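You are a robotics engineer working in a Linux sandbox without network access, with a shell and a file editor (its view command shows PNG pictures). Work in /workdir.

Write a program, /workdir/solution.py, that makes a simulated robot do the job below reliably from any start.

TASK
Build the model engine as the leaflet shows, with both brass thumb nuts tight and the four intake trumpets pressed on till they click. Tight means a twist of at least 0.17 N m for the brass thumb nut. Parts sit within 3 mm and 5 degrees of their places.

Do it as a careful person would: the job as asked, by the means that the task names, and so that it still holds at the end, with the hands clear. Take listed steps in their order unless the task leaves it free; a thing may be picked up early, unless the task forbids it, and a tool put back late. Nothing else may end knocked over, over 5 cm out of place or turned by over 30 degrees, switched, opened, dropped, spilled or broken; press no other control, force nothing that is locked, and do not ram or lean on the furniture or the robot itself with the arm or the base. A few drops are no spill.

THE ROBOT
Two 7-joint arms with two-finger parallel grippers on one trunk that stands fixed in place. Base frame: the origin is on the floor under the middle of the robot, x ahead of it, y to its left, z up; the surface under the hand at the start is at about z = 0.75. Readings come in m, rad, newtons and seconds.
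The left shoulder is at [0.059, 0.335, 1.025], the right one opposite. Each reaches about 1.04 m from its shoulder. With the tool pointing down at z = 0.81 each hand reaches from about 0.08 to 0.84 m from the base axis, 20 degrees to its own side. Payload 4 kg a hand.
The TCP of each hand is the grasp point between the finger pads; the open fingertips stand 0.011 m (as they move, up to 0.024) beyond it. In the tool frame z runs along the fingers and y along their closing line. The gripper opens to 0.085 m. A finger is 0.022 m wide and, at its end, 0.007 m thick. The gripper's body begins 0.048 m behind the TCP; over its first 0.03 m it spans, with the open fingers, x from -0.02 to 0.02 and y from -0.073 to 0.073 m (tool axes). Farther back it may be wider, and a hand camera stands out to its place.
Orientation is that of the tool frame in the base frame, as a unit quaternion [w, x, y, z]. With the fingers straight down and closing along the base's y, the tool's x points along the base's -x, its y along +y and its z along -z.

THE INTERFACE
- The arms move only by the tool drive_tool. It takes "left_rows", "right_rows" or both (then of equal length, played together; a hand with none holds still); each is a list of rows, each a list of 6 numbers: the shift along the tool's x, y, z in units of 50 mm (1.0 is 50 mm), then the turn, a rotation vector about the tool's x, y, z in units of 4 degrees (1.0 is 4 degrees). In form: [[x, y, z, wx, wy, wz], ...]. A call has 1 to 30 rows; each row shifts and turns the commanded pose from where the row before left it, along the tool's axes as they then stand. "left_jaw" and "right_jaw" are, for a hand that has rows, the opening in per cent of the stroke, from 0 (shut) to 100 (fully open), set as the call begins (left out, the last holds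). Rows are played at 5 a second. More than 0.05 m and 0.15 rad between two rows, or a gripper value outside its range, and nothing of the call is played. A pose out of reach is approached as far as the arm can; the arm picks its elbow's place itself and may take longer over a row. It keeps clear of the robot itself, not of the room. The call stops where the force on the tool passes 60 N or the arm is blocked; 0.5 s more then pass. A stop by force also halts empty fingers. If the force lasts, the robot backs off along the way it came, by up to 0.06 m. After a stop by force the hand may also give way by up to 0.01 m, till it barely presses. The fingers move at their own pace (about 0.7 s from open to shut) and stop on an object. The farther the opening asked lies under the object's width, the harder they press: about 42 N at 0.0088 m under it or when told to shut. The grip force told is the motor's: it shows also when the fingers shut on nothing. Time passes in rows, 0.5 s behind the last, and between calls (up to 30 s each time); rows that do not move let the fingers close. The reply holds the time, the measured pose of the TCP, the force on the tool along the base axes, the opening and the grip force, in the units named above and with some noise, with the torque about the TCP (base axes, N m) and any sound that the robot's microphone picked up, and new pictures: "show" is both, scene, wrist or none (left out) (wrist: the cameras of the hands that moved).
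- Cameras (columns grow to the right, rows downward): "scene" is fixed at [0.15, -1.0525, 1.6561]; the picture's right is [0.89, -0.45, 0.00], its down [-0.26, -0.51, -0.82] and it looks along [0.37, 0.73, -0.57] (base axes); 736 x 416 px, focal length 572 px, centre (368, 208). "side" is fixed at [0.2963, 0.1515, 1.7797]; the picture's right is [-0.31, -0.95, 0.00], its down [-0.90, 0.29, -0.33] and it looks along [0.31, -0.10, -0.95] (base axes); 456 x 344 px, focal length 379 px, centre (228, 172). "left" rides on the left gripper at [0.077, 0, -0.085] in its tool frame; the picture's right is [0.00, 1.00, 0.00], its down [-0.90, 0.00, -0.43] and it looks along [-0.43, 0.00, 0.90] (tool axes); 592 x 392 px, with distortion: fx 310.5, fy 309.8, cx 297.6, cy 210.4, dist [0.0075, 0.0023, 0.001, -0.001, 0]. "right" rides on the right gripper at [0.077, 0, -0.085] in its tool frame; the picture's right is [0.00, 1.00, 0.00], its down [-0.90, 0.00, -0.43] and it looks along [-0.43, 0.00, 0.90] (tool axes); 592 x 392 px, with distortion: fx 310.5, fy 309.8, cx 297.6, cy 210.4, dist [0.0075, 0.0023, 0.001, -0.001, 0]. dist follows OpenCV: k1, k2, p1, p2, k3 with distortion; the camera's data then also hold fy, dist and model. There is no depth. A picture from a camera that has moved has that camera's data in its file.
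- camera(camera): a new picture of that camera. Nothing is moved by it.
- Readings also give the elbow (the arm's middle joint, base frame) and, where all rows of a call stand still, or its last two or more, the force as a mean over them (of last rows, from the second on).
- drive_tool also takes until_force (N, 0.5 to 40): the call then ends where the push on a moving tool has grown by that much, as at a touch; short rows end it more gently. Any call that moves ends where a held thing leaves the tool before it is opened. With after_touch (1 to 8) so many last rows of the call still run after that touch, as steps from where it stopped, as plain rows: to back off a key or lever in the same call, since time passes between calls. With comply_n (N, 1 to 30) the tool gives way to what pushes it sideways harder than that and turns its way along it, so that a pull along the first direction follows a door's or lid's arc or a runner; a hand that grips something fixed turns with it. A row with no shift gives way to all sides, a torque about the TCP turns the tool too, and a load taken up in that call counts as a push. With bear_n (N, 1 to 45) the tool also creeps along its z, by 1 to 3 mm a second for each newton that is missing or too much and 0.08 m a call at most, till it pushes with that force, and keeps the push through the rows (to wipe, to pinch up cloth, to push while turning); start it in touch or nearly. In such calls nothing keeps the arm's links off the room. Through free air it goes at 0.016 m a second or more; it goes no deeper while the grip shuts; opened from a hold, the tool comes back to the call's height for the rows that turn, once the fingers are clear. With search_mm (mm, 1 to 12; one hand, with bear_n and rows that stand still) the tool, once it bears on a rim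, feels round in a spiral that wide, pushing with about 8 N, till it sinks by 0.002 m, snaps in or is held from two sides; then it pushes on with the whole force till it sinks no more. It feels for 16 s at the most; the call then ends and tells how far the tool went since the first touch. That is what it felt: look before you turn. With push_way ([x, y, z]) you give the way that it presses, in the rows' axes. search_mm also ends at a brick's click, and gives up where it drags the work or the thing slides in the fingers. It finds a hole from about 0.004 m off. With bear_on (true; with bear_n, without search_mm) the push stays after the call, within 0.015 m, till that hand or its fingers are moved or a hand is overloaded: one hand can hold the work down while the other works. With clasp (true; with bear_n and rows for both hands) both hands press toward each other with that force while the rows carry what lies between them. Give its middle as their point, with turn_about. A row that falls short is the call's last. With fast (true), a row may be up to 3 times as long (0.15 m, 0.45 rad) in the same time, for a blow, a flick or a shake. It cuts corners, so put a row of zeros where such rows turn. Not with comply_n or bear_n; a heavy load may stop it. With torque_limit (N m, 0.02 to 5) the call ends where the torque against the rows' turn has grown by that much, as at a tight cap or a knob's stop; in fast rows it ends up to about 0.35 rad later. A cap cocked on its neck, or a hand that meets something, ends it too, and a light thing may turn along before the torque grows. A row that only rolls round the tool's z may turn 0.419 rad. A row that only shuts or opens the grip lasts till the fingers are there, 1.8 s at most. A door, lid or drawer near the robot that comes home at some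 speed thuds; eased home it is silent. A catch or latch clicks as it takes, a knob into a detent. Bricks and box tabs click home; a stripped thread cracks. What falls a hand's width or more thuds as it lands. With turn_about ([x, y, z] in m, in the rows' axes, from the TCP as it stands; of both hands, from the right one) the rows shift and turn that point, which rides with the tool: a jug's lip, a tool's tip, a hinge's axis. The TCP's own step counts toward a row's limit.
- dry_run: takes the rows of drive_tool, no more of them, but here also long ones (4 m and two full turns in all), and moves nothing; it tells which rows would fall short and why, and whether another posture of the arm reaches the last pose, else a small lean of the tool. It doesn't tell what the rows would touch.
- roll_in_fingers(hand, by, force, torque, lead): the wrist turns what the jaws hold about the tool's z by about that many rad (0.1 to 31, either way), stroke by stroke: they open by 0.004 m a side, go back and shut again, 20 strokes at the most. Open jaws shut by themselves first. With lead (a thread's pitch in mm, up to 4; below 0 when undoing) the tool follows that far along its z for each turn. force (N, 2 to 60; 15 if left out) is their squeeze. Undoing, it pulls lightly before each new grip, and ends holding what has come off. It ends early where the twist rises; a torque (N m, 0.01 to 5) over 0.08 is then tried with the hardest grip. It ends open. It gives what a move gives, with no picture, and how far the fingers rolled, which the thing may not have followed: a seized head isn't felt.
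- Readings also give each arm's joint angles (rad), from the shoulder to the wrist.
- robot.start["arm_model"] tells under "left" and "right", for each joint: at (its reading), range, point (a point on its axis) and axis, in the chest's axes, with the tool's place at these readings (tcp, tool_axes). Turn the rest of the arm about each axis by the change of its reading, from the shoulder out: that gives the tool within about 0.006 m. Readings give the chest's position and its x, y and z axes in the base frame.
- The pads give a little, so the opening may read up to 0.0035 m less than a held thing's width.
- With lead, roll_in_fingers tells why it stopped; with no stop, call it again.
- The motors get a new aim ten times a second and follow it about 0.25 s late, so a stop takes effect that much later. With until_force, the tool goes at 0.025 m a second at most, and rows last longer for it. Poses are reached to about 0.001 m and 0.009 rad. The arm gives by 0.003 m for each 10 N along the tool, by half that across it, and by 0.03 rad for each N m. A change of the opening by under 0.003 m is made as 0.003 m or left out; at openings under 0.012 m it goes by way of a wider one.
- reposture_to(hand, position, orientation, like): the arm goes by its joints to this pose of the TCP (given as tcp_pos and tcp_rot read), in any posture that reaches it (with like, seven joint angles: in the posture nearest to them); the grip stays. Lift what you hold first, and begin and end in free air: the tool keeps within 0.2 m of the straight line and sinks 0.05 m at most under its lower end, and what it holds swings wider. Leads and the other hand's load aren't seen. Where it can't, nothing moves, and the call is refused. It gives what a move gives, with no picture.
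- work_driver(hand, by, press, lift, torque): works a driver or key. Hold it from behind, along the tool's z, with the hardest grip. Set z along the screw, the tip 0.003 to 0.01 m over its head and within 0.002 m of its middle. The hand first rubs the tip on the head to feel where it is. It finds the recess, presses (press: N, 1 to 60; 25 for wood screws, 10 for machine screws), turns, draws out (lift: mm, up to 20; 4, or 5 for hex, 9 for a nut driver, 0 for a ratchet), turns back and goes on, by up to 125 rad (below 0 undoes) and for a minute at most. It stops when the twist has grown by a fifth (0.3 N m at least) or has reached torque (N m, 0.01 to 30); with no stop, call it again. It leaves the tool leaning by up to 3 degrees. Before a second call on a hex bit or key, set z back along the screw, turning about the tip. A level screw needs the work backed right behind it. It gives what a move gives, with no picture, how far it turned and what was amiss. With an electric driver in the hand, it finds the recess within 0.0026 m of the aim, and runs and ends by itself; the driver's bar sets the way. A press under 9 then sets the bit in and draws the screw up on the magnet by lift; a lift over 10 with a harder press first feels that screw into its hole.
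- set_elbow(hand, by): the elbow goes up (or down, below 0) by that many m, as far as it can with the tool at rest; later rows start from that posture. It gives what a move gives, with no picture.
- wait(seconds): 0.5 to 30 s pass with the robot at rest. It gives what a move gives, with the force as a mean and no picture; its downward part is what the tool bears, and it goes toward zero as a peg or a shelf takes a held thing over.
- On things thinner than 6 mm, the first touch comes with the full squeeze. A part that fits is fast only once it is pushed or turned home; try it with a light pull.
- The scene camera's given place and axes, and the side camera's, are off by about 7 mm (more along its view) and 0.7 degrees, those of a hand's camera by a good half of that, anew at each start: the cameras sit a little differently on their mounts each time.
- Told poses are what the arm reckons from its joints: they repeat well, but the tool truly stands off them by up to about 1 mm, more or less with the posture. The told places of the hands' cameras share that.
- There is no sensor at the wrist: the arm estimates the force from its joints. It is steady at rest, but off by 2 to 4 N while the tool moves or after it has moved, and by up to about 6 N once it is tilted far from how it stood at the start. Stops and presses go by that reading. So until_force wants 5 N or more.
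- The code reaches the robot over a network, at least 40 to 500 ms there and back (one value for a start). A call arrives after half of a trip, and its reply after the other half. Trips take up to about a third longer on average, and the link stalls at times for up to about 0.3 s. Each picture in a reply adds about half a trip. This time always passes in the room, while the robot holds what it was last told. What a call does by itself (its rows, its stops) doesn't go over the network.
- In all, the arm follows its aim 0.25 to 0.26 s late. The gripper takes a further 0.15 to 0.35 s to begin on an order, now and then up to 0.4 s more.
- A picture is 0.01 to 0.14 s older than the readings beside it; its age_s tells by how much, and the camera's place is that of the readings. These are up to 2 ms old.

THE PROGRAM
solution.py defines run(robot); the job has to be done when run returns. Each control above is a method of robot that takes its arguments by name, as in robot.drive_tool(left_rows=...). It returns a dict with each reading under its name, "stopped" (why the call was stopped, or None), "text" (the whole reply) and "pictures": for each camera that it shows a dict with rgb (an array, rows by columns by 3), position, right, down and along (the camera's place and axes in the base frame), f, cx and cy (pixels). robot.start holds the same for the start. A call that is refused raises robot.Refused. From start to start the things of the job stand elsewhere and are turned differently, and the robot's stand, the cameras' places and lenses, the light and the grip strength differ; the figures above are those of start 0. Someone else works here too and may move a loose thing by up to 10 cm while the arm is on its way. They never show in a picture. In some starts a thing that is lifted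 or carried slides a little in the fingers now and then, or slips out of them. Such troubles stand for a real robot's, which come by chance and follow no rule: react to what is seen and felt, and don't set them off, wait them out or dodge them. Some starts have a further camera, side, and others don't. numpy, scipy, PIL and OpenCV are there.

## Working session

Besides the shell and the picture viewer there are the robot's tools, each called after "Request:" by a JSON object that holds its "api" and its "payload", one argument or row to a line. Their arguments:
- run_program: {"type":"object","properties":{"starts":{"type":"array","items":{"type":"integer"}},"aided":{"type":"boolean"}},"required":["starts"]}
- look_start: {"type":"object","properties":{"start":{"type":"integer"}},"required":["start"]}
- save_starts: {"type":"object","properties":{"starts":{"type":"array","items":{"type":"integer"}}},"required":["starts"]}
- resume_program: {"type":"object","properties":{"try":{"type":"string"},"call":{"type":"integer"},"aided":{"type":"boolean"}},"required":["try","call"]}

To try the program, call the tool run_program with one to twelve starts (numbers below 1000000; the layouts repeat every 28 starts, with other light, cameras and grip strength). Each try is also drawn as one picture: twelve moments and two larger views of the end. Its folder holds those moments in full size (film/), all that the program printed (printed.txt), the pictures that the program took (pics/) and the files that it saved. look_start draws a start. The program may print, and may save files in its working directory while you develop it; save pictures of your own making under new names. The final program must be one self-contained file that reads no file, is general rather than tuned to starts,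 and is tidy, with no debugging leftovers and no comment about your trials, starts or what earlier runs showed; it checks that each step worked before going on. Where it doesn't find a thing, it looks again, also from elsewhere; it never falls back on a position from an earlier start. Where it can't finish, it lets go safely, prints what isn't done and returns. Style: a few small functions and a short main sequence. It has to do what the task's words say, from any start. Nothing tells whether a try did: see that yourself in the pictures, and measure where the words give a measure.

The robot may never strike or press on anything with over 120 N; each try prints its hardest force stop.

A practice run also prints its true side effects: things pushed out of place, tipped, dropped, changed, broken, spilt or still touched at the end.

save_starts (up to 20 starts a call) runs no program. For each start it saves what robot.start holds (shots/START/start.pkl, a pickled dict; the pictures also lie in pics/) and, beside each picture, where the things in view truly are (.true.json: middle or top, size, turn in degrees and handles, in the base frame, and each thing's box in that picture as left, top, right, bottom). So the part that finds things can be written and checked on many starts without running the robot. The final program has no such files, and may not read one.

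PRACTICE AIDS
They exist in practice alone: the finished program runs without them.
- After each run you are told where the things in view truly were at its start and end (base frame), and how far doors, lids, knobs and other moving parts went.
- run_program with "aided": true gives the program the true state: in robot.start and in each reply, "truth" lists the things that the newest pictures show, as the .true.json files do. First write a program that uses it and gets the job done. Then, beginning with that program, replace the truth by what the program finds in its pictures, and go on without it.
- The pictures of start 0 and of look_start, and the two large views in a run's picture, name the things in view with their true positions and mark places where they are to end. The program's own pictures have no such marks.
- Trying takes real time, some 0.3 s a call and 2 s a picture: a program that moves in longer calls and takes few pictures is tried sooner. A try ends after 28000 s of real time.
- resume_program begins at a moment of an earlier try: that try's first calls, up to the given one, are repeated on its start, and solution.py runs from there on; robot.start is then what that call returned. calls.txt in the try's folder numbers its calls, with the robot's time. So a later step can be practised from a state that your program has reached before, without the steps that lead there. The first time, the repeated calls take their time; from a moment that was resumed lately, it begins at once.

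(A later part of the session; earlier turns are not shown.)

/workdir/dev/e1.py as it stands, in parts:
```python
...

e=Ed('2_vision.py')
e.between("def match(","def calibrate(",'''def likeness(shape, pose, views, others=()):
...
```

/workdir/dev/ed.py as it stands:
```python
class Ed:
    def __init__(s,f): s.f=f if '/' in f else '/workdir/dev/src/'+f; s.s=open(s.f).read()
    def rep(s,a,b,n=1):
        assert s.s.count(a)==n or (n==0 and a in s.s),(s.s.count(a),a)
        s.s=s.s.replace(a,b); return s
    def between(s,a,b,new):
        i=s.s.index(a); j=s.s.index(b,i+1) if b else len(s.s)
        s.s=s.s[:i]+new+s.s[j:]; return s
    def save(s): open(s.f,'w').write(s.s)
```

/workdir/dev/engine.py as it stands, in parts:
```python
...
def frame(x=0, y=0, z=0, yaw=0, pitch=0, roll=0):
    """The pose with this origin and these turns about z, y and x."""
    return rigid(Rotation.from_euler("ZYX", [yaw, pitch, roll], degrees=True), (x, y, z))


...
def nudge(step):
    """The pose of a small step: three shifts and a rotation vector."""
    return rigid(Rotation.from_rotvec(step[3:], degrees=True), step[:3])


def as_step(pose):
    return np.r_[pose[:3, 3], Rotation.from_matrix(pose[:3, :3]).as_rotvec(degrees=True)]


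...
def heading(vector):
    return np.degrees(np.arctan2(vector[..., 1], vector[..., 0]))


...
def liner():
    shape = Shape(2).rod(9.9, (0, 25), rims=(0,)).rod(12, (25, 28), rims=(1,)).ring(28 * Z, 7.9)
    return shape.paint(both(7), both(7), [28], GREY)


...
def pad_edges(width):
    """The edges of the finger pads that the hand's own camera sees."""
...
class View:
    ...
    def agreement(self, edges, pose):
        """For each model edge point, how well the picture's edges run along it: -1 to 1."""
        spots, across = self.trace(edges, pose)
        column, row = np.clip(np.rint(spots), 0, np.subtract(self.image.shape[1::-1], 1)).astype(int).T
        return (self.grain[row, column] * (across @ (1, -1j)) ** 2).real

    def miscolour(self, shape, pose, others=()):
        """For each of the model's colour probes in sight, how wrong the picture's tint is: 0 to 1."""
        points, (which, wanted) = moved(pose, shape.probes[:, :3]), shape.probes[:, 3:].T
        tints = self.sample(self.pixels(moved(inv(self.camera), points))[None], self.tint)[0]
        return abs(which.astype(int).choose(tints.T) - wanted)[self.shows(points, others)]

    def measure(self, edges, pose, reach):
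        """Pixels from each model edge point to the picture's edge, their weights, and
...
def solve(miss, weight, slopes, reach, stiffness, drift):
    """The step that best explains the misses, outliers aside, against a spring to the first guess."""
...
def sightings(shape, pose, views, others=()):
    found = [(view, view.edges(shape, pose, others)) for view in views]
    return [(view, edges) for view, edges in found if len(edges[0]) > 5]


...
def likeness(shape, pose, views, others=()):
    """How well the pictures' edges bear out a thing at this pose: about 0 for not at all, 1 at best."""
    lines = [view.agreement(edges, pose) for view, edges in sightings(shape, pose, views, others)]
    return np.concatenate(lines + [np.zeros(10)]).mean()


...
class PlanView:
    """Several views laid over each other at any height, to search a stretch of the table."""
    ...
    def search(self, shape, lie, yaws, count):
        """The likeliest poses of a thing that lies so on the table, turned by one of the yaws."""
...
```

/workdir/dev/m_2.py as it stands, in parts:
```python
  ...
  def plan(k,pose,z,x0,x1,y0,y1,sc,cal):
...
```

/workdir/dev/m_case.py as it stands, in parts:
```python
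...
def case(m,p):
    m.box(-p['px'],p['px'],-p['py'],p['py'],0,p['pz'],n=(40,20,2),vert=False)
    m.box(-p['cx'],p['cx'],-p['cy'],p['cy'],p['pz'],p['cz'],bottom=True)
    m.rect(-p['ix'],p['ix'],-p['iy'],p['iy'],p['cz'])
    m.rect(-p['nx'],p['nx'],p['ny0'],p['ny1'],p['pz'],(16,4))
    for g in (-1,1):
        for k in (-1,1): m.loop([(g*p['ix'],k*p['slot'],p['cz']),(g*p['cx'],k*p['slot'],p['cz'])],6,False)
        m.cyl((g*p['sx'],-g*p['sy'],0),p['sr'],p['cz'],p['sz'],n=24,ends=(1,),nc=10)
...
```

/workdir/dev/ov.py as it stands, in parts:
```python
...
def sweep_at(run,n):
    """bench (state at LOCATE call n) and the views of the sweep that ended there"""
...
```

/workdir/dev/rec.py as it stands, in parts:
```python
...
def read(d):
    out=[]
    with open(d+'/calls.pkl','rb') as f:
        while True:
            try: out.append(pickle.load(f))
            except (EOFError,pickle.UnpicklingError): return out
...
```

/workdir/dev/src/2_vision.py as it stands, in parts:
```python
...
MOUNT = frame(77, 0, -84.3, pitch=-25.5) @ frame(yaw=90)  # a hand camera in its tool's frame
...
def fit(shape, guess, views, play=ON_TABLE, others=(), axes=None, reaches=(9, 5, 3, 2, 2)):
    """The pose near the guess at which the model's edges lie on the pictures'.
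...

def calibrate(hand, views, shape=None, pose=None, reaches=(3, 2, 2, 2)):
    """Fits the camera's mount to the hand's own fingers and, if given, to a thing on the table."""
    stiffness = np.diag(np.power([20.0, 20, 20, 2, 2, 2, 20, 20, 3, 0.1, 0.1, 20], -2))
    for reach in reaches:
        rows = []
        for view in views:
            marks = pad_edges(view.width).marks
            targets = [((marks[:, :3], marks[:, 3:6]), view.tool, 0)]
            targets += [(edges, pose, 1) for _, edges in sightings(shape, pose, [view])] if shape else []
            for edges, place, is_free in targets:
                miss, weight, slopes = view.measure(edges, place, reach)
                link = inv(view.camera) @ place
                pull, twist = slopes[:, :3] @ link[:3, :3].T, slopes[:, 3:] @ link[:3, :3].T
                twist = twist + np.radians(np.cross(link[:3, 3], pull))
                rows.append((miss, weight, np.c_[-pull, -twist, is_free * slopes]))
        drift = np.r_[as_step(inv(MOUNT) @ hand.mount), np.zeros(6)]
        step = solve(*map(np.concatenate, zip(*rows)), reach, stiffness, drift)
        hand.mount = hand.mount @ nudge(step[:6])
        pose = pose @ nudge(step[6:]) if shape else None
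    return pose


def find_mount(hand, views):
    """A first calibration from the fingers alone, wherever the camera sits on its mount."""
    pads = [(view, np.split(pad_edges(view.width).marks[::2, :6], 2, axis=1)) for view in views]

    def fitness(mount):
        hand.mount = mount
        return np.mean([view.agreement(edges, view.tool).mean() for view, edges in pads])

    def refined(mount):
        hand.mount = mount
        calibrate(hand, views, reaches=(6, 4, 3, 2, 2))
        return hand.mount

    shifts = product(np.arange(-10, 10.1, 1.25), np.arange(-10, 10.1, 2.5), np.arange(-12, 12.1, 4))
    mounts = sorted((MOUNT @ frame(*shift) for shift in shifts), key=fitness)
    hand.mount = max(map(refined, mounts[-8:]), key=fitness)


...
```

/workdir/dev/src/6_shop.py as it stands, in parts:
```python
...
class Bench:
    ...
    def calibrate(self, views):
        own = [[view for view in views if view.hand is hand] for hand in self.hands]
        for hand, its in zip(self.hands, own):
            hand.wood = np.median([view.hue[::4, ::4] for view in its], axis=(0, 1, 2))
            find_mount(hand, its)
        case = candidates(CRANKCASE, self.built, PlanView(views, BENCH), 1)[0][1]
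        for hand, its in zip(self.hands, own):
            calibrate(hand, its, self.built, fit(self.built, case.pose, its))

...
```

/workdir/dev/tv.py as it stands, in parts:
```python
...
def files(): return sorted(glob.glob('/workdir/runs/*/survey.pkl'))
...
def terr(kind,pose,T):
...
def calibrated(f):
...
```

```bash
cd /workdir/runs; cat 015_start2/printed.txt | grep -v "eng \|held " | cut -c1-200 | head -130
```

```text
   8   14 LOCATE 39s engine [474.2 10.8 -124.1] {'block': 1, 'cover': 1, ' head': 1, 'shaft': 2, 'umpet': 4, 'liner': 4, 'b nut': 2}
  10   47 PLAN crankshaft l cost 13 from [725.0 2.5 23.9] tilt 20 -> seat tilt 0 0.3s
  11   51   spot 54/54 m 94 [0.4 -1.9 1.9 -0.0 -0.1 -0.0]
  16   58   took w 23.5
  20   67   lower left 0.8 [-0.1 0.8 64.5] F [-0.9 -1.1 -1.7] 
  26   72   lower left 0.0 [0.4 -1.1 50.3] F [1.0 -0.6 -2.4] 
  28   75   SEATED crankshaft 52/53/28 [0.2 -0.0 1.2 -0.0 -0.4 -0.1]
  29   75 PLAN cylinder block l cost 7 from [632.8 319.7 0.5] tilt 0 -> seat tilt 0 0.1s
  30   81    !! spot the cylinder block is not where it was [12.0 12.0] [8.8]
  30   81    !! take the cylinder block is not where it was [12.0 12.0] [8.8]
Trouble: the cylinder block is not where it was
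  39   99 LOCATE 30s engine [474.4 11.0 -124.1] {'block': 1, 'cover': 1, ' head': 1, 'shaft': 1, 'umpet': 4, 'liner': 4, 'b nut': 2}
  41  132 PLAN cylinder block l cost 4 from [573.7 312.3 0.4] tilt 0 -> seat tilt 0 0.1s
  42  139   spot 78/78 m 78 [0.3 0.4 -0.1 -0.0 0.0 -0.1]
  46  144   took w 35.9
  51  153   lower left -0.3 [0.0 -0.6 143.7] F [-0.1 -0.3 -2.9] 
  56  161   lower left 4.8 [0.7 -0.2 45.5] F [-4.3 -0.3 9.3] 
  59  164   SEATED cylinder block 77/77/77 [0.3 0.1 1.7 -0.1 -0.9 0.0]
  60  164 PLAN cylinder liner l cost 7 from [469.9 204.9 -0.1] tilt 20 -> seat tilt 20 0.6s
  61  168   spot 61/61 m 53 [0.3 -0.2 0.1 -0.0 -0.0 -0.0]
  65  173   took w 23.1
  68  179   lower left 0.2 [-41.8 0.4 89.9] F [-0.1 0.0 -0.9] 
  71  183   lower left 0.1 [-42.2 -0.5 69.3] F [-0.3 -0.7 0.0] 
  74  186   SEATED cylinder liner 85/85/30 [0.0 0.3 0.4 -0.2 0.2 0.0]
  75  186 PLAN cylinder liner l cost 7 from [527.7 239.9 0.0] tilt 20 -> seat tilt 20 0.6s
  76  191   spot 71/71 m 64 [-0.3 -0.3 -0.0 0.0 -0.0 0.0]
  80  196   took w 23.5
  83  203   lower left -0.2 [-14.4 0.3 89.5] F [1.0 0.7 -0.7] 
  85  206   lower left -0.7 [-14.5 0.3 67.9] F [-0.2 -0.4 -0.2] 
  87  208   SEATED cylinder liner 0/75/74 [0.3 -0.3 4.8 0.5 0.7 -0.0]
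  88  208 PLAN cylinder liner l cost 7 from [569.7 151.4 -0.3] tilt 20 -> seat tilt 20 0.6s
  89  213   spot 64/64 m 64 [-0.3 -0.1 0.3 0.0 0.0 -0.0]
  93  218   took w 23.5
  96  225   lower left -0.4 [13.7 0.3 89.3] F [1.1 0.5 -1.3] 
 102  231   lower left 0.4 [14.4 -0.5 69.3] F [0.9 0.3 -1.4] 
 104  233   SEATED cylinder liner 85/32/12 [0.0 0.0 -0.1 -0.1 0.2 -0.0]
 105  233 PLAN cylinder liner l cost 8 from [817.6 281.0 0.0] tilt 20 -> seat tilt 20 0.2s
 106  240   spot 74/74 m 74 [-0.3 -0.6 -0.0 0.0 0.0 -0.0]
 110  245   took w 23.9
 113  254   lower left -0.4 [41.6 -0.2 89.3] F [-0.1 0.2 -1.2] 
 116  257   lower left -0.1 [41.9 -0.3 70.5] F [-1.0 -0.8 -1.8] 
 118  260   SEATED cylinder liner 0/72/69 [-0.0 -0.1 0.1 -0.0 -0.1 0.0]
 120  263 PLAN cylinder head r cost 6 from [593.0 -205.7 -0.3] tilt 0 -> seat tilt 0 0.1s
 121  267   spot 57/57 m 57 [-0.1 -0.3 0.3 -0.0 0.0 0.0]
 125  272   took w 56.7
 128  278   lower left 0.0 [-0.1 0.6 144.1] F [1.3 1.1 -0.9] 
 134  285   lower left 3.3 [-0.2 0.5 84.1] F [0.2 -0.6 9.0] 
 137  288   SEATED cylinder head 51/50/50 [0.2 0.3 0.7 0.4 0.2 -0.0]
 139  293 PLAN camshaft l cost 6 from [684.4 8.3 18.1] tilt 20 -> seat tilt 0 0.2s
 140  297   spot 28/28 m 88 [0.4 1.2 1.7 0.0 0.1 -0.0]
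 144  302   took w 10.7
 147  308   lower left 0.4 [0.6 0.6 126.1] F [0.7 0.0 0.2] 
 153  314   lower left 4.0 [-0.3 0.6 114.0] F [-1.7 2.3 7.4] 
 156  317   SEATED camshaft 27/28/11 [-0.6 -0.2 1.8 -0.0 -0.6 -0.1]
 157  317 PLAN cam cover l cost 7 from [670.8 237.7 -0.5] tilt 0 -> seat tilt 0 0.1s
 158  322   spot 71/71 m 71 [1.2 1.5 0.5 -0.0 -0.0 0.2]
 162  328   took w 34.0
 165  335   lower left 0.7 [0.2 0.5 144.7] F [-0.2 0.1 -1.6] 
 169  340   lower left 2.4 [0.9 0.2 103.1] F [-0.6 -0.8 3.5] 
 172  343   SEATED cam cover 75/75/75 [-0.1 -0.0 -0.1 -0.0 0.5 0.1]
 174  347 PLAN thumb nut r cost 6 from [370.9 -150.1 -0.1] tilt 0 -> seat tilt 0 0.3s
 175  350   spot 69/69 m 69 [-0.7 -0.7 -0.0 0.0 -0.0 -0.0]
 179  355   took w 24.8
 182  360   lower left -0.1 [-67.7 10.0 143.9] F [0.7 0.7 0.3] 
 188  366   lower left 2.7 [-68.4 10.2 133.8] F [-0.2 -0.6 6.5] 
 196  437    TEXT: None | fingers rolled: 16.057 / strokes: 6
 197  497    TEXT: None | fingers rolled: 12.392 / strokes: 5
 198  560    TEXT: the twist at the wrist rose to the torque asked for | fingers rolled: 9.652 / strokes: 6 / stopped: the twist at the wrist rose to the torque asked for
 200  563   SEATED thumb nut 68/66/19 [-0.2 0.0 -0.7 0.1 -0.0 0.0]
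 201  563 PLAN thumb nut r cost 6 from [505.5 -152.2 -0.2] tilt 0 -> seat tilt 0 0.2s
 202  567   spot 70/70 m 70 [-0.7 -0.2 -0.0 0.0 0.0 -0.0]
 206  573   took w 25.2
 208  577   lower left 0.1 [67.4 -10.0 144.1] F [1.4 0.0 0.2] 
 214  582   lower left 2.9 [67.9 -10.3 134.0] F [-0.8 0.6 5.8] 
 219  654    TEXT: None | fingers rolled: 16.581 / strokes: 6
 220  715    TEXT: None | fingers rolled: 12.566 / strokes: 5
 221  770    TEXT: the twist at the wrist rose to the torque asked for | fingers rolled: 8.762 / strokes: 5 / stopped: the twist at the wrist rose to the torque asked for
 223  772   SEATED thumb nut 66/65/25 [-0.0 -0.2 -0.0 -0.1 -0.0 0.0]
 224  772 PLAN intake trumpet r cost 23 from [740.8 -318.7 9.2] tilt 45 -> stage0 [360.0 80.0] tilt 42 0.6s
 226  783   spot 28/74/74 m 63 [1.9 -0.1 44.1 -178.3 0.0 7.8]
 228  788 PLAN intake trumpet l cost 23 from [628.5 92.4 8.7] tilt 35 -> stage0 [360.0 80.0] tilt 52 0.6s
 229  792   spot 74/32/74 m 74 [-0.1 -0.3 -0.1 -0.3 -0.0 0.0]
 233  799   took w 14.1
 236  807   lower left 2.2 [7.3 -133.2 0.5] F [-0.5 -2.6 1.0] STOP
 239  809 PLAN intake trumpet l cost 4 from [360.0 80.0 0.0] tilt 0 -> seat tilt 0 0.4s
 240  813   spot 69/69/69 m 39 [-0.8 0.8 0.0 0.0 -0.0 -180.0]
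 241  813 PLAN intake trumpet l cost 4 from [360.8 80.8 0.0] tilt 0 -> seat tilt 0 0.4s
 242  816   spot 69/68/69 m 43 [-0.2 -0.0 0.0 0.0 0.0 0.0]
 246  822   took w 20.8
 249  826   lower left -0.6 [-41.8 -29.0 131.1] F [0.8 -0.7 -0.7] 
 252  830   lower left 2.9 [-41.5 -28.1 105.6] F [-1.0 -1.2 5.5] 
 254  832    TEXT: None | heard: snap
 257  836   SEATED intake trumpet 58/62/60 [-0.2 0.2 -0.5 0.1 0.3 -0.0]
 259  840 PLAN intake trumpet r cost 24 from [710.9 -114.1 8.8] tilt 58 -> stage0 [360.0 100.0] tilt 30 0.4s
 260  844   spot 69/47/69 m 69 [0.1 -0.6 1.4 -0.6 0.0 0.0]
 264  850   took w 21.6
 267  858   lower left 1.6 [-9.7 -142.9 -0.9] F [0.0 -0.4 3.2] 
 270  868    TEXT: None | right hand out of reach, approached as far as the arm can: row 28 (row 28: joint 6, 7 at its end (1 is at the shoulder); short by 0.013 m and 0.087 rad)
 271  868    TEXT: None | right hand out of reach, approached as far as the arm can: row 1 (row 1: joint 6, 7 at its end (1 is at the shoulder); short by 0.018 m and 0.122 rad)
 271  868    !! choose the right hand did not get where it was sent [] [69.5]
Trouble: the right hand did not get where it was sent
 274  872    TEXT: None | right hand out of reach, approached as far as the arm can: row 1 (row 1: joint 6, 7 at its end (1 is at the shoulder); short by 0.016 m and 0.105 rad)
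 275  874    TEXT: None | right hand out of reach, approached as far as the arm can: row 4 (row 4: the arm would meet the robot's body; short by 0.032 m and 0.0 rad)
 276  876    TEXT: None | right hand out of reach, approached as far as the arm can: row 3 (row 3: joint 6, 7 at its end (1 is at the shoulder); short by 0.025 m and 0.0 rad)
 277  878    TEXT: None | right hand out of reach, approached as far as the arm can: row 1 (row 1: joint 6, 7 at its end (1 is at the shoulder); short by 0.039 m and 0.07 rad)
 278  879    TEXT: None | right hand out of reach, approached as far as the arm can: row 1 (row 1: joint 6, 7 at its end (1 is at the shoulder); short by 0.04 m and 0.0 rad)
 279  881 LOCATE 22s engine None {}
 283  909    TEXT: None | right hand out of reach, approached as far as the arm can: row 1 (row 1: the arm would meet the robot's body; short by 0.027 m and 0.052 rad)
 285  913 LOCATE 47s engine [472.5 10.2 -123.6] {'umpet': 1}
 286  947    TEXT: None | right hand out of reach, approached as far as the arm can: row 19 (row 19: the arm would meet the robot's body; short by 0.014 m and 0.07 rad)
 286  947    !! choose the right hand did not get where it was sent [] [5.9]
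Trouble: the right hand did not get where it was sent
Trouble: the left hand did not get where it was sent
 290  956    TEXT: None | right hand out of reach, approached as far as the arm can: row 21 (row 21: joint 6, 7 at its end (1 is at the shoulder); short by 0.007 m and 0.052 rad)
 293  962    TEXT: None | right hand out of reach, approached as far as the arm can: row 2 (row 2: the arm would meet the robot's body; short by 0.033 m and 0.0 rad)
 294  964    TEXT: stopped in row 4 (right hand): the arm was blocked; the commanded pose is now the measured one | stops so far: 1
 295  966    TEXT: None | right hand out of reach, approached as far as the arm can: row 6 (row 6: joint 6, 7 at its end (1 is at the shoulder); short by 0.011 m and 0.0 rad) / stops so far: 1
 296  968    TEXT: None | stops so far: 1
 296  968 LOCATE 27s engine [474.4 10.5 -123.8] {'umpet': 3}
 297  998    TEXT: None | right hand out of reach, approached as far as the arm can: row 14 (row 14: the arm would meet the robot's body; short by 0.016 m and 0.017 rad) / stops so far: 1
 297  998    !! choose the right hand did not get where it was sent [] [1.5]
Trouble: the right hand did not get where it was sent
 298  999    TEXT: None | stops so far: 1
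Trouble: the left hand did not get where it was sent
 299 1000    TEXT: None | stops so far: 1
 300 1001    TEXT: None | stops so far: 1
 301 1004    TEXT: None | right hand out of reach, approached as far as the arm can: row 12 (row 12: joint 6, 7 at its end (1 is at the shoulder); short by 0.013 m and 0.07 rad) / stops so far: 1
 302 1006    TEXT: None | stops so far: 1
 303 1008    TEXT: None | stops so far: 1
 304 1010    TEXT: None | right hand out of reach, approached as far as the arm can: row 1 (row 1: the arm would meet the robot's body; short by 0.036 m and 0.07 rad) / stops so far: 1
```

```bash
cd /workdir/dev; cat > t_lin.py <<'EOF'
from ov import *
def surveys(sel=None):
    L=[('old',f) for f in files()]+[('015_start1',9),('015_start1',35),('015_start2',8),('015_start3',8),('015_start4',8),('015_start4',75)]
    for i,(a,b) in enumerate(L):
        if sel is not None and i not in sel: continue
        if a=='old': H,V,T=calibrated(b); yield i,b.split('/')[-2],V,T
        else:
            B,V,T=sweep_at(a,b); yield i,'%s@%d'%(a,b),V,T
if __name__=='__main__':
  for i,name,V,T in surveys([int(a) for a in sys.argv[1:]] or None):
    t=time.time(); plan=PlanView(V,BENCH,[])
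    sh=liner(); sh.probes=np.array([[7,7,28,1,0],[-7,-7,28,2,0],[7,-7,28,1,0],[-7,7,28,2,0]],float)
    E.rating=lambda shape,a,m:a
    lie=LINER.lies[0]; out=[]
    for r,g in enumerate(plan.search(sh,lie.pose,lie.yaws,30)):
        p=fit(sh,g,V,lie.play,(),g,(5,3,2,2)); d,a,tt=terr(LINER,p,T)
        near=min(T,key=lambda t:norm(np.array(t['centre'][:2])*1000-p[:2,3])); dn=norm(np.array(near['centre'][:2])*1000-p[:2,3])
        mis=np.concatenate([v.miscolour(LINER.shape,p) for v in V]+[[1]]).mean()
        out.append((likeness(sh,p,V),r,'T' if norm(d)<5 else (near['name'][-5:] if dn<60 else '?'),mis))
    out.sort(reverse=True)
    print(i,name,len([t for t in T if 'liner' in t['name']]),' '.join('%s:%d(r%d,m%d)'%(o[2],100*o[0],o[1],100*o[3]) for o in out[:9]),'%.0fs'%(time.time()-t),flush=True)
EOF
python t_lin.py
```

```text
0 006_start0 4 T:69(r0,m12) T:63(r1,m20) T:57(r2,m10) T:55(r3,m9) ?:28(r8,m79) block:27(r4,m7) ?:27(r18,m100) ?:24(r14,m11) block:23(r6,m7) 1s
1 007_start1 4 T:65(r0,m65) T:55(r2,m48) T:52(r4,m42) T:50(r3,m52) block:32(r1,m10) block:27(r5,m7) ?:25(r8,m17) ?:25(r15,m60) block:24(r6,m7) 1s
2 007_start13 4 T:56(r2,m35) T:56(r0,m38) T:51(r1,m23) T:47(r4,m33) ?:34(r25,m33) ?:28(r7,m11) ?:28(r10,m39) ?:28(r9,m84) b nut:27(r14,m100) 1s
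3 007_start15 4 T:65(r0,m31) T:56(r1,m36) T:53(r3,m45) T:52(r2,m40) b nut:37(r10,m100) block:32(r5,m11) block:30(r7,m7) block:30(r6,m11) block:29(r4,m11) 1s
4 007_start17 4 T:61(r0,m19) T:57(r1,m30) T:55(r3,m11) T:55(r2,m13) ?:40(r8,m14) ?:26(r29,m53) ?:25(r9,m8) block:24(r4,m5) ?:24(r10,m100) 1s
5 007_start2 4 T:64(r0,m23) T:60(r3,m26) T:58(r2,m14) T:58(r1,m12) b nut:31(r12,m100) ?:29(r4,m14) ?:28(r11,m10) ?:28(r13,m10) b nut:27(r8,m90) 1s
6 007_start20 4 T:66(r0,m14) T:65(r1,m10) T:60(r2,m15) T:59(r3,m14) ?:35(r18,m29) ?:32(r10,m47) ?:29(r8,m78) ?:27(r26,m100) ?:26(r22,m25) 1s
7 007_start23 4 T:68(r0,m18) T:65(r2,m41) T:61(r3,m23) T:55(r1,m31) ?:34(r8,m11) ?:32(r13,m100) block:31(r4,m11) block:28(r7,m5) block:27(r5,m5) 1s
8 007_start25 4 T:64(r2,m19) T:62(r0,m34) T:55(r1,m28) T:48(r6,m37) ?:31(r10,m43) ?:26(r18,m33) ?:25(r20,m27) ?:25(r25,m100) ?:25(r17,m11) 1s
9 007_start26 4 T:60(r3,m13) T:59(r0,m9) T:57(r2,m9) T:53(r1,m11) ?:31(r8,m41) ?:30(r20,m23) ?:30(r6,m75) ?:29(r29,m100) ?:25(r16,m11) 1s
10 007_start27 4 T:61(r0,m8) T:58(r1,m12) T:57(r2,m14) T:56(r3,m21) ?:32(r8,m12) block:25(r5,m5) ?:24(r9,m11) ?:22(r11,m11) ?:22(r14,m100) 1s
11 007_start3 4 T:55(r3,m21) T:55(r1,m36) T:54(r2,m15) T:51(r0,m15) ?:28(r20,m26) block:26(r4,m5) block:25(r5,m5) ?:25(r21,m58) ?:24(r8,m25) 1s
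12 007_start8 4 T:54(r1,m43) T:49(r0,m39) T:49(r3,m44) T:45(r2,m41) ?:31(r13,m9) ?:31(r8,m11) ?:27(r9,m11) ?:24(r22,m9) block:23(r4,m4) 1s
13 015_start1@9 4 T:62(r0,m57) T:60(r1,m44) T:56(r4,m58) T:47(r3,m49) block:33(r2,m9) ?:30(r8,m83) block:27(r5,m7) ?:25(r11,m29) ?:24(r12,m23) 1s
14 015_start1@35 4 T:60(r4,m46) T:58(r0,m54) T:54(r6,m56) block:54(r1,m11) T:50(r5,m48) block:43(r2,m20) block:40(r3,m9) block:31(r7,m7) ?:26(r8,m83) 1s
15 015_start2@8 4 T:63(r0,m24) T:57(r3,m31) T:56(r2,m15) T:55(r1,m12) b nut:28(r9,m81) ?:27(r4,m14) b nut:26(r13,m81) block:24(r5,m5) ?:24(r11,m11) 1s
16 015_start3@8 4 T:61(r0,m32) T:55(r3,m24) T:54(r1,m17) T:49(r2,m18) ?:27(r9,m20) ?:27(r8,m23) ?:26(r13,m5) block:26(r6,m5) block:24(r4,m5) 1s
17 015_start4@8 4 T:59(r0,m45) T:55(r1,m27) T:47(r6,m57) T:42(r7,m34) block:33(r3,m7) block:30(r2,m5) ?:29(r8,m11) block:28(r4,m5) ?:27(r14,m7) 1s
18 015_start4@75 4 T:58(r0,m31) T:47(r1,m53) T:42(r2,m35) ?:29(r3,m11) ?:23(r4,m8) ?:23(r6,m11) ?:22(r10,m80) ?:22(r11,m7) ?:21(r8,m8) 1s
```

```bash
cd /workdir/dev; cat > t_cal2.py <<'EOF'
from t_lin import *
for i,name,V,T in surveys([int(a) for a in sys.argv[1:]] or None):
    print(i,name)
    for h in {v.hand.name:v.hand for v in V}.values():
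        vs=[v for v in V if v.hand is h]
        pads=np.mean([v.agreement(np.split(pad_edges(v.width).marks[:,:6],2,axis=1),v.tool).mean() for v in vs])
        s='  %s mount %s pads %.2f'%(h.name[0],as_step(inv(MOUNT)@h.mount),pads)
        for K in (CRANKCASE,BLOCK,COVER,HEAD):
            t=[t for t in T if t['name']==TN.get(K.name,K.name)]
            if not t: continue
            t=t[0]; P=frame(*(1000*np.array(t['centre'])),t['yaw'])@frame(*-np.array(CEN[K.name])); P[2,3]=TABLE
            if sightings(K.shape,P,vs):
                p=fit(K.shape,P,vs); s+=' | %s %s %.2f'%(K.name[-5:],np.r_[(p-P)[:2,3],heading(p[:3,0])-heading(P[:3,0])].round(1),likeness(K.shape,p,vs))
        print(s)
EOF
python t_cal2.py
```

```text
0 006_start0
  l mount [ 4.11  2.46 -6.92 -0.03 -0.51  0.26] pads 0.87 | kcase [ 1.1  0.7 -0.3] 0.79 | block [0.3 1.1 0. ] 0.81 | cover [1.7 1.5 0. ] 0.75 |  head [1.5 1.2 1.1] 0.46
  r mount [-1.22  2.35  5.06 -0.13  0.26  0.11] pads 0.84 | kcase [-0.9  0.3 -0.4] 0.80 | block [-1.2  0.9  0. ] 0.80 | cover [ 0.3  1.7 -0.4] 0.70 |  head [-1.   0.5 -0. ] 0.54
1 007_start1
  l mount [-1.06  0.52 -3.25 -0.05  0.2  -0.15] pads 0.82 | kcase [ 0.4 -0.3  0. ] 0.74 | block [-0.3 -0.8 -0.2] 0.77 | cover [-0.1 -0.2  0. ] 0.72 |  head [ 1.1 -0.7  0. ] 0.51
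  r mount [ 6.64  2.02 -1.66 -0.44 -0.09  0.  ] pads 0.82 | kcase [ 0.4 -0.9  0.2] 0.80 | cover [-0.8 -0.9  1.5] 0.33 |  head [ 0.4 -1.5 -0.1] 0.42
2 007_start13
  l mount [-2.28 -0.81 -1.58 -0.34  0.02 -0.23] pads 0.87 | kcase [-0.6  0.   0.4] 0.78 | block [-0.9 -0.6 -0.3] 0.73 | cover [-0.  -0.1 -0.2] 0.77
  r mount [ 3.68  1.97 -5.78 -0.27 -0.11  0.41] pads 0.80 | kcase [ 0.1 -1.8  0.4] 0.79 | block [-0.3 -2.8 -0.4] 0.68 | cover [-0.1 -2.7 -0. ] 0.72 |  head [-1.  -2.5  0.2] 0.46
3 007_start15
  l mount [ 2.84  5.12 -1.51 -0.24  0.46 -0.27] pads 0.86 | kcase [-1.1 -0.2 -0.3] 0.80 | block [-1.4 -0.7  0.1] 0.75 | cover [-1.  -0.   0.2] 0.73 |  head [-0.9  0.1  0.1] 0.58
  r mount [ 2.45 -0.95 -4.06 -0.24  0.82  0.02] pads 0.85 | kcase [ 1.4 -0.2 -0.5] 0.79 | cover [ 2.8  0.3 -0.7] 0.70 |  head [ 1.2 -1.1  0. ] 0.44
4 007_start17
  l mount [ 2.71 -1.57 -6.8   0.11 -0.24  0.24] pads 0.85 | kcase [-0.3  0.5  0.4] 0.81 | block [-0.1  0.9 -0.2] 0.78 | cover [ 0.   1.2 -0.2] 0.56 |  head [-0.1  0.6  0. ] 0.45
  r mount [-1.09  1.73 -1.32  0.    0.08 -0.13] pads 0.83 | kcase [-1.4 -0.5  0.2] 0.76 | block [ 0.3  0.3 -0.9] 0.68 | cover [-2.1 -1.6  0. ] 0.50 |  head [-1.5 -0.9 -0.1] 0.39
5 007_start2
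  l mount [-0.02  0.19  0.98 -0.42 -0.17  0.28] pads 0.86 | kcase [ 0.1  0.3 -0.1] 0.84 | block [ 0.  -0.2  0.4] 0.70 | cover [ 0.5  0.6 -0.6] 0.68 |  head [ 0.3 -0.3 -0.4] 0.41
  r mount [-2.68  1.83 -6.78 -0.36  0.08  0.29] pads 0.86 | kcase [ 0.3 -0.5 -0.1] 0.83 | cover [ 1.   0.2 -0.2] 0.67 |  head [ 0.9 -1.2 -0.2] 0.41
6 007_start20
  l mount [ 0.07 -4.71  3.98 -0.05 -0.44 -0.05] pads 0.83 | kcase [ 0.5 -0.6 -0. ] 0.79 | block [ 0.2 -0.5 -0.6] 0.78 | cover [ 0.4 -0.4 -0.1] 0.69
  r mount [-0.24  0.13 -0.14 -0.15 -0.01 -0.16] pads 0.87 | kcase [ 1.3 -0.4 -0.2] 0.79 | block [ 1.6 -0.3 -0.9] 0.68 | cover [2. 0. 0.] 0.65 |  head [ 1.5 -1.2 -0.3] 0.47
7 007_start23
  l mount [ 2.33 -1.81 -1.76 -0.17  0.33  0.24] pads 0.88 | kcase [ 0.5 -0.   0.3] 0.84 | block [ 0.8 -0.   0.1] 0.78 | cover [ 0.7  0.2 -0.1] 0.75 |  head [ 0.8 -1.1  1.2] 0.61
  r mount [ 2.33 -1.01  0.94 -0.24  0.36  0.49] pads 0.87 | kcase [0.2 0.3 0.2] 0.71 | cover [ 1.5  0.2 -0.5] 0.70 |  head [-0.1 -0.2  0.2] 0.49
8 007_start25
  l mount [ 0.69 -0.2  -4.26 -0.24 -0.19  0.13] pads 0.86 | kcase [ 0.1 -0.4  0.4] 0.81 | block [-0.7  0.4  0.1] 0.81 | cover [ 0.1 -0.4  0.3] 0.79
  r mount [ 1.23  4.28  3.05  0.25 -0.12  0.25] pads 0.85 | kcase [ 0.2 -0.4  0.6] 0.81 | block [-0.7  0.3  0.2] 0.78 | cover [0.4 0.4 0.4] 0.68 |  head [ 0.2 -0.2  0.5] 0.50
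9 007_start26
  l mount [-1.68  0.16 -5.44 -0.09  0.26 -0.16] pads 0.83 | kcase [ 1.  -0.6  0.3] 0.78 | block [-0.1  0.2  0.5] 0.72 | cover [ 0.8 -0.   0.3] 0.75
  r mount [ 1.06 -1.49  3.5   0.17  0.09  0.28] pads 0.82 | kcase [ 1.1 -0.1  0.1] 0.78 | block [0.2 1.2 0.7] 0.73 | cover [1.3 0.9 0.1] 0.70 |  head [ 1.2 -0.2  0.3] 0.49
10 007_start27
  l mount [-3.55  5.17  8.78  0.03  0.21 -0.26] pads 0.85 | kcase [-0.  -0.4  0.7] 0.77 | block [-1.7 -0.1 -0.3] 0.71 | cover [-0.4  0.  -0. ] 0.69 |  head [-1.2 -1.3 -0.1] 0.49
  r mount [ 1.79 -0.46 -8.16 -0.18  0.22  0.24] pads 0.88 | kcase [ 0.3 -1.4  0.4] 0.77 | block [ 0.1  0.7 -0.5] 0.61 | cover [-1.3 -1.9  1.1] 0.64 |  head [-0.4 -1.   0.1] 0.42
11 007_start3
  l mount [-0.02  4.09  0.99 -0.02  0.03  0.03] pads 0.86 | kcase [ 0.2 -0.1  0. ] 0.79 | block [ 0.1 -0.1  0.3] 0.66 | cover [ 0.4 -0.5  0.1] 0.67 |  head [-1.3 -0.7 -1. ] 0.41
  r mount [-1.68  2.97 -9.88 -0.21 -0.29  0.74] pads 0.87 | kcase [-0.   1.6  0. ] 0.80 | block [ 1.1  2.5 -0.4] 0.64 | cover [-0.3  1.8  0.3] 0.62 |  head [-0.5  1.2 -0.5] 0.47
12 007_start8
  l mount [-0.22 -0.83 -7.03  0.1  -0.02  0.42] pads 0.87 | kcase [ 1.4  0.4 -0.2] 0.81 | block [1.3 0.3 0.1] 0.75 | cover [ 1.8  0.  -0.2] 0.77 |  head [ 1.8 -0.5 -0.6] 0.43
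  r mount [-3.61 -4.36 -2.11  0.08  0.11  0.23] pads 0.82 | kcase [ 0.3  2.2 -0.1] 0.76 | block [ 0.3  1.8 -0.1] 0.71 | cover [ 1.3  2.2 -0.5] 0.75 |  head [ 0.8  1.2 -0.2] 0.43
13 015_start1@9
  l mount [-1.42  0.64 -3.65 -0.02  0.39 -0.11] pads 0.82 | kcase [0.2 0.4 0.1] 0.84 | block [-0.1 -0.  -0.1] 0.79 | cover [-0.3  0.6 -0. ] 0.76 |  head [ 0.5 -0.4 -0.1] 0.50
  r mount [ 6.    3.18 -2.48  0.15  0.22 -0.05] pads 0.83 | kcase [-1.9 -0.1  0.1] 0.80 | cover [-3.3 -0.2  1.6] 0.40 |  head [-1.9 -0.3 -0.4] 0.42
14 015_start1@35
  l mount [-1.42  0.64 -3.65 -0.02  0.39 -0.11] pads 0.83 | kcase [0.  0.4 0.1] 0.83 | block [-0.  -0.6 -1.4] -0.02 | cover [-0.3  0.6 -0.2] 0.75 |  head [ 0.8 -0.7 -0.1] 0.51
  r mount [ 6.    3.18 -2.48  0.15  0.22 -0.05] pads 0.84 | kcase [-2.2 -0.3  0.3] 0.77 | cover [-4.4 -0.8  1.3] 0.43 |  head [-2.1 -0.6 -0.3] 0.42
15 015_start2@8
  l mount [-0.09  0.24  0.99 -0.38 -0.13  0.32] pads 0.86 | kcase [-0.1  0.4 -0. ] 0.84 | block [-0.2 -0.3  0.4] 0.71 | cover [ 0.5  0.9 -0.6] 0.67 |  head [ 0.   0.3 -0.4] 0.40
  r mount [-2.5   1.92 -6.81 -0.31  0.01  0.34] pads 0.87 | kcase [ 0.1 -0.9 -0.2] 0.83 | cover [ 0.9 -1.2 -0.6] 0.72 |  head [ 0.5 -1.6 -0.3] 0.42
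16 015_start3@8
  l mount [-0.18  4.01  0.98 -0.08  0.1   0.02] pads 0.84 | kcase [0.5 0.1 0. ] 0.80 | block [0.2 0.2 0.3] 0.66 | cover [ 0.9 -0.1  0.1] 0.68 |  head [-0.4  0.1 -0.7] 0.40
  r mount [-1.6   2.93 -9.82 -0.22 -0.34  0.73] pads 0.86 | kcase [0.2 1.3 0. ] 0.79 | block [ 0.4  1.6 -0.1] 0.68 | cover [-0.1  1.2  0. ] 0.64 |  head [-0.7  1.1 -0.4] 0.47
17 015_start4@8
  l mount [-7.57 -2.15  2.31  0.27  0.01  0.18] pads 0.86 | kcase [0.2 0.7 0.1] 0.76 | block [-0.3  0.8 -0.3] 0.74 | cover [0.5 0.7 0.1] 0.71 |  head [ 0.4 -0.1  0.4] 0.61
  r mount [-7.5  -2.6   0.28  0.17 -0.17 -0.55] pads 0.83 | kcase [-3.9 -0.7 -0. ] 0.77 | block [-3.5 -0.9 -0.6] 0.61 | cover [-6.  -1.1  0.4] 0.61 |  head [-2.9 -0.5  0. ] 0.44
18 015_start4@75
  l mount [-7.57 -2.15  2.31  0.27  0.01  0.18] pads 0.86 | kcase [0.6 0.6 0. ] 0.53 | block [ 1.5  0.2 -0.9] 0.24 | cover [0.7 1.  0.2] 0.70 |  head [0.3 0.1 0.3] 0.58
  r mount [-7.5  -2.6   0.28  0.17 -0.17 -0.55] pads 0.84 | kcase [-3.2 -0.8  0. ] 0.52 | block [-0.8  0.1  1.4] 0.19 | cover [-5.  -1.1  0.9] 0.66 |  head [-2.3 -0.9  0. ] 0.43
```

```bash
cd /workdir/dev; cat > t_cal3.py <<'EOF'
from t_lin import *
import scipy.linalg as sl
def joint(hands,views,things,free,reaches=(3,3,2,2),rot=2,zp=3,padw=1):
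    n=len(hands); m=len(things)
    sig=[20,20,20,rot,rot,rot]*n+([20,20,zp,.1,.1,20] if free else [.01]*6)*m
    st=np.diag(np.power(np.array(sig,float),-2)); things=[list(t) for t in things]
    for reach in reaches:
        rows=[]
        for view in views:
            k=hands.index(view.hand); marks=pad_edges(view.width).marks
            targets=[((marks[:,:3],marks[:,3:6]),view.tool,-1)]
            for j,(shape,pose) in enumerate(things): targets+=[(e,pose,j) for _,e in sightings(shape,pose,[view])]
            for edges,place,j in targets:
                miss,weight,slopes=view.measure(edges,place,reach); link=inv(view.camera)@place
                pull,twist=slopes[:,:3]@link[:3,:3].T,slopes[:,3:]@link[:3,:3].T; twist=twist+np.radians(np.cross(link[:3,3],pull))
                J=np.zeros((len(miss),6*(n+m))); J[:,6*k:6*k+6]=np.c_[-pull,-twist]
                if j>=0: J[:,6*(n+j):6*(n+j)+6]=slopes
                rows.append((miss,weight*(padw if j<0 else 1),J))
        drift=np.r_[np.concatenate([as_step(inv(MOUNT)@h.mount) for h in hands]),[0,0,0,0,0,0]*m]
        for j,t in enumerate(things): drift[6*(n+j)+2]=t[1][2,3]-TABLE
        step=solve(*map(np.concatenate,zip(*rows)),reach,st,drift).reshape(-1,6)
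        for h,s in zip(hands,step): h.mount=h.mount@nudge(s)
        for t,s in zip(things,step[n:]): t[1]=t[1]@nudge(s)
    return things
if __name__=='__main__':
  R={}
  for i,name,V,T in surveys([0,1,2,3,4,5,6,7,8,9,10,11,12,13,17]):
    H=list({v.hand.name:v.hand for v in V}.values()); M0=[h.mount for h in H]; TH=[]
    for K in (CRANKCASE,BLOCK,COVER):
        t=[t for t in T if t['name']==TN.get(K.name,K.name)][0]; P=frame(*(1000*np.array(t['centre'])),t['yaw'])@frame(*-np.array(CEN[K.name])); P[2,3]=TABLE; TH.append((K.shape,P))
    def rep(tag):
        for h in H:
            vs=[v for v in V if v.hand is h]; p=fit(*TH[0],vs); R.setdefault(tag,[]).append(np.r_[(p-TH[0][1])[:2,3],as_step(inv(MOUNT)@h.mount)[3:]])
        for h,m in zip(H,M0): h.mount=m
    rep('old')
    joint(H,V,TH,False,(6,4,3,2,2)); rep('true')
    c=[(TH[0][0],fit(*TH[0],V))]
    joint(H,V,c,True,(5,3,2,2)); rep('joint')
    joint(H,V,c,True,(5,3,2,2),zp=.02); rep('jointz')
    joint(H,V,c,True,(5,3,2,2),rot=.03); rep('jointrot')
    joint(H,V,c,True,(5,3,2,2),rot=.05,zp=.02); rep('jointrotz')
    joint(H,V,c,True,(5,3,2,2),padw=.2); rep('jointpad')
  for k,v in R.items():
    v=np.array(v); print(k,'mean',v.mean(0),'sd',v.std(0),'max',abs(v).max(0), 'rot err sd',(v-np.array(R['true']))[:,2:].std(0))
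  print(np.array(R['true'])[-4:])
EOF
python t_cal3.py
```

```text
old mean [ 0.03 -0.07 -0.09  0.06  0.09] sd [1.06 0.76 0.19 0.27 0.27] max [3.93 2.21 0.44 0.82 0.74] rot err sd [0.22 0.15 0.08]
true mean [ 0.03 -0.1  -0.07  0.05  0.1 ] sd [0.16 0.27 0.27 0.34 0.24] max [0.41 0.81 0.61 0.95 0.71] rot err sd [0. 0. 0.]
joint mean [-0.16 -0.11 -0.03  0.06  0.07] sd [0.89 0.51 0.28 0.34 0.28] max [1.65 1.44 0.67 0.89 0.72] rot err sd [0.19 0.12 0.1 ]
jointz mean [ 0.07 -0.11 -0.08  0.05  0.07] sd [0.79 0.5  0.26 0.34 0.29] max [1.78 1.36 0.57 0.91 0.74] rot err sd [0.17 0.12 0.1 ]
jointrot mean [-0.3  -0.38 -0.    0.    0.01] sd [0.99 1.23 0.02 0.02 0.03] max [2.4  3.76 0.03 0.05 0.09] rot err sd [0.25 0.33 0.22]
jointrotz mean [-0.07 -0.39 -0.    0.    0.03] sd [0.79 1.03 0.04 0.05 0.08] max [1.45 2.86 0.1  0.12 0.25] rot err sd [0.24 0.31 0.19]
jointpad mean [-0.13 -0.11 -0.02  0.05  0.07] sd [0.87 0.61 0.27 0.35 0.29] max [1.64 1.67 0.63 0.92 0.69] rot err sd [0.22 0.16 0.1 ]
[[ 0.12  0.26 -0.03  0.33 -0.08]
 [-0.01 -0.12 -0.19  0.12  0.04]
 [-0.    0.05  0.34 -0.2   0.15]
 [-0.21 -0.16 -0.61 -0.19 -0.39]]
```

```bash
cd /workdir/dev; python - <<'EOF'
from ed import Ed
e=Ed('2_vision.py')
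e.between('def calibrate(hand, views','def find_mount','''def calibrate(views, shape=None, pose=None, reaches=(5, 3, 2, 2)):
    """Fits the cameras' mounts to their hands' own fingers and, if given, to a thing on the table."""
    hands = list({view.hand.name: view.hand for view in views}.values())
    stiffness = np.diag(np.power((20.0, 20, 20, 2, 2, 2) * len(hands) + (20, 20, 0.02, 0.02, 0.02, 20), -2))
    for reach in reaches:
        rows = []
        for view in views:
            marks = pad_edges(view.width).marks
            targets = [((marks[:, :3], marks[:, 3:6]), view.tool, 0)]
            targets += [(edges, pose, 1) for _, edges in sightings(shape, pose, [view])] if shape else []
            for edges, place, is_free in targets:
                miss, weight, slopes = view.measure(edges, place, reach)
                link = inv(view.camera) @ place
                pull, twist = slopes[:, :3] @ link[:3, :3].T, slopes[:, 3:] @ link[:3, :3].T
                twist = twist + np.radians(np.cross(link[:3, 3], pull))
                by_mounts = np.kron([hand is view.hand for hand in hands], np.c_[-pull, -twist])
                rows.append((miss, weight, np.c_[by_mounts, is_free * slopes]))
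        drift = np.concatenate([as_step(inv(MOUNT) @ hand.mount) for hand in hands] + [np.zeros(6)])
        steps = solve(*map(np.concatenate, zip(*rows)), reach, stiffness, drift).reshape(-1, 6)
        for hand, step in zip(hands, steps):
            hand.mount = hand.mount @ nudge(step)
        pose = pose @ nudge(steps[-1]) if shape else None


''')
e.rep("calibrate(hand, views, reaches=(6, 4, 3, 2, 2))","calibrate(views, reaches=(6, 4, 3, 2, 2))")
e.save()
e=Ed('6_shop.py')
e.rep('''        for hand, its in zip(self.hands, own):
            calibrate(hand, its, self.built, fit(self.built, case.pose, its))
''','''        for some in (*own, views):
            pose = fit(self.built, case.pose, some)
            calibrate(some, self.built, frame(*pose[:2, 3], TABLE, heading(pose[:3, 0])))
''')
e.save()
EOF
python - <<'EOF'
import sys; sys.path.insert(0,'/workdir/dev')
from rec import *
import numpy as np
np.set_printoptions(precision=0,suppress=True,linewidth=200)
C=read('/workdir/runs/015_start2')
S=C[0][3]
for s in ('left','right'):
    print(s,[np.degrees(j['range']).round() for j in S['arm_model'][s]['joints']] if 'joints' in S['arm_model'][s] else S['arm_model'][s])
for n,k,kw,r in C:
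    if (n in(0,8,120,125,128,174,175,179,182,201,202,208,226,228) or 258<=n<=273) and k!='dry_run':
        from scipy.spatial.transform import Rotation as R
        M=R.from_quat(np.roll(r['right_tcp_rot'],-1)).as_matrix()
        print(n,k,np.array(r['right_tcp_pos'])*1000,'z',(M[:,2]*100),'x',M[:,0]*100,'J',np.degrees(r['right_joint angles']),'elbow',np.array(r['right_elbow'])*1000)
EOF
```

```text
left {'at': [-0.13963, 0.41382, -0.55816, 1.49383, 0.22305, 1.29818, 2.70055], 'range': [[-3.05433, 3.05433], [-2.19911, 2.19911], [-3.05433, 3.05433], [0.03491, 2.53073], [-3.05433, 3.05433], [-2.04204, 2.04204], [-3.05433, 3.05433]], 'point': [[0.06, 0.33, -0.1284], [0.0593, 0.3353, 0.0], [0.1422, 0.3534, 0.1926], [0.2236, 0.3594, 0.3866], [0.4028, 0.268, 0.3317], [0.495, 0.2243, 0.3032], [0.4949, 0.2242, 0.1357]], 'axis': [[0.0, 0.0, -1.0], [-0.1392, 0.9903, 0.0], [0.3983, 0.056, 0.9156], [0.3621, 0.9075, -0.213], [0.8709, -0.4109, -0.2697], [0.4267, 0.9044, 0.0], [-0.0004, 0.0002, -1.0]], 'slides': [False, False, False, False, False, False, False], 'tcp': [0.4948, 0.2242, -0.0063], 'tool_axes': [[-1.0, -0.0003, 0.0004], [-0.0003, 1.0, 0.0002], [-0.0004, 0.0002, -1.0]]}
right {'at': [0.03159, 0.37996, -0.65886, 1.49453, 0.23475, 1.34792, 2.43526], 'range': [[-3.05433, 3.05433], [-2.19911, 2.19911], [-3.05433, 3.05433], [0.03491, 2.53073], [-3.05433, 3.05433], [-2.04204, 2.04204], [-3.05433, 3.05433]], 'point': [[0.06, -0.33, -0.1284], [0.0602, -0.3354, 0.0], [0.1384, -0.3393, 0.1954], [0.2126, -0.3319, 0.3922], [0.3632, -0.1948, 0.3475], [0.4415, -0.1275, 0.324], [0.4413, -0.1273, 0.1565]], 'axis': [[0.0, 0.0, 1.0], [-0.0316, 0.9995, 0.0], [-0.3707, -0.0117, -0.9287], [-0.5933, 0.7723, 0.2271], [-0.7407, -0.6342, 0.2216], [-0.6503, 0.7597, 0.0003], [0.0006, 0.0001, 1.0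]], 'slides': [False, False, False, False, False, False, False], 'tcp': [0.4412, -0.1274, 0.0145], 'tool_axes': [[-1.0, -0.0017, 0.0006], [-0.0017, 1.0, -0.0001], [-0.0006, -0.0001, -1.0]]}
0 start [ 441. -127. 1039.] z [   0.    0. -100.] x [-100.   -0.   -0.] J [  2.  22. -38.  86.  13.  77. 140.] elbow [ 213. -332. 1417.]
8 drive_tool [558. -99. 976.] z [   1.    0. -100.] x [-100.   -0.   -1.] J [ 10.  39. -30.  69.  19.  77. 142.] elbow [ 318. -292. 1355.]
125 drive_tool [ 581. -207.  829.] z [   0.   -1. -100.] x [ -7. 100.  -1.] J [  7.  44. -11.  85.  10.  52.  73.] elbow [ 350. -301. 1329.]
128 drive_tool [464.  17. 918.] z [  -0.   -1. -100.] x [56. 83. -1.] J [37. 37. -6. 79.  4. 65. 12.] elbow [ 264. -182. 1362.]
175 drive_tool [ 370. -151.  832.] z [  -0.    0. -100.] x [-26.  97.   0.] J [ 19.  27. -15. 120.  12.  34.  63.] elbow [ 241. -275. 1401.]
179 drive_tool [ 370. -151.  832.] z [   0.   -1. -100.] x [-27.  96.  -1.] J [ 19.  27. -15. 120.  12.  34.  63.] elbow [ 242. -274. 1400.]
182 drive_tool [519.  61. 921.] z [  -0.   -0. -100.] x [-44.  90.  -0.] J [ 32.  48. -20.  59.  15.  76.  67.] elbow [ 327. -172. 1309.]
202 drive_tool [ 506. -151.  833.] z [   0.   -0. -100.] x [  0. 100.  -0.] J [ 10.  39. -18.  96.  16.  47.  55.] elbow [ 319. -289. 1354.]
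208 drive_tool [427. -39. 921.] z [   0.    0. -100.] x [-43.  90.   0.] J [ 20.  32. -28.  92.  17.  60.  62.] elbow [ 267. -262. 1385.]
226 drive_tool [ 710. -316.  833.] z [ 70.  -9. -70.] x [-70.   9. -71.] J [ 32.  49.  41. 110.  39. -22. 115.] elbow [ 337. -165. 1295.]
258 drive_tool [ 330. -451. 1031.] z [   0.   -0. -100.] x [-50.  86.  -0.] J [-45.   1. -20. 109.   0.  70. 144.] elbow [  57. -336. 1446.]
260 drive_tool [ 670. -148.  828.] z [ 66.  52. -54.] x [42. 34. 84.] J [-38.  79. -70. 113. -27. -32.  98.] elbow [ 380. -589. 1110.]
261 drive_tool [ 668. -147.  809.] z [ 66.  52. -54.] x [42. 34. 84.] J [-37.  81. -69. 113. -25. -33.  98.] elbow [ 385. -589. 1093.]
262 drive_tool [ 668. -146.  773.] z [ 66.  52. -54.] x [42. 34. 84.] J [-37.  87. -68. 112. -21. -34. 100.] elbow [ 388. -593. 1049.]
263 drive_tool [ 668. -146.  773.] z [ 66.  52. -54.] x [42. 34. 84.] J [-37.  87. -68. 112. -21. -34. 100.] elbow [ 388. -593. 1049.]
264 drive_tool [ 667. -146.  828.] z [ 66.  52. -54.] x [42. 34. 84.] J [-37.  79. -70. 114. -28. -32.  99.] elbow [ 381. -588. 1112.]
265 drive_tool [360.  87. 838.] z [ -1.  50. -86.] x [  0. -86. -50.] J [   9.   45.  -48.  113. -142.  -15.   13.] elbow [ 350. -291. 1327.]
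266 drive_tool [360.  90. 828.] z [ -0.  49. -87.] x [ -1. -87. -49.] J [  11.   45.  -46.  113. -141.  -13.   12.] elbow [ 351. -280. 1324.]
267 drive_tool [360.  90. 803.] z [ -1.  50. -87.] x [ -1. -87. -50.] J [  14.   47.  -41.  114. -139.   -9.   11.] elbow [ 358. -264. 1314.]
268 drive_tool [360.  90. 802.] z [ -1.  50. -87.] x [ -1. -87. -50.] J [  14.   47.  -41.  114. -139.   -9.   11.] elbow [ 358. -263. 1314.]
269 drive_tool [360.  89. 862.] z [ -0.  50. -87.] x [ -1. -87. -50.] J [   8.   43.  -51.  112. -144.  -19.   14.] elbow [ 340. -301. 1337.]
270 drive_tool [ 336. -350. 1020.] z [   0.   10. -100.] x [17. 98. 10.] J [ -48.   73. -138.  113. -131. -117.  175.] elbow [ 315. -640. 1153.]
271 drive_tool [ 335. -350. 1020.] z [   0.    9. -100.] x [17. 98.  9.] J [ -48.   73. -138.  113. -131. -118.  175.] elbow [ 315. -640. 1153.]
272 drive_tool [ 335. -350. 1020.] z [   0.   10. -100.] x [17. 98. 10.] J [ -48.   73. -138.  113. -131. -118.  175.] elbow [ 315. -640. 1153.]
273 drive_tool [ 335. -350. 1020.] z [   0.   10. -100.] x [17. 98. 10.] J [ -48.   73. -138.  113. -131. -118.  175.] elbow [ 315. -640. 1153.]
```

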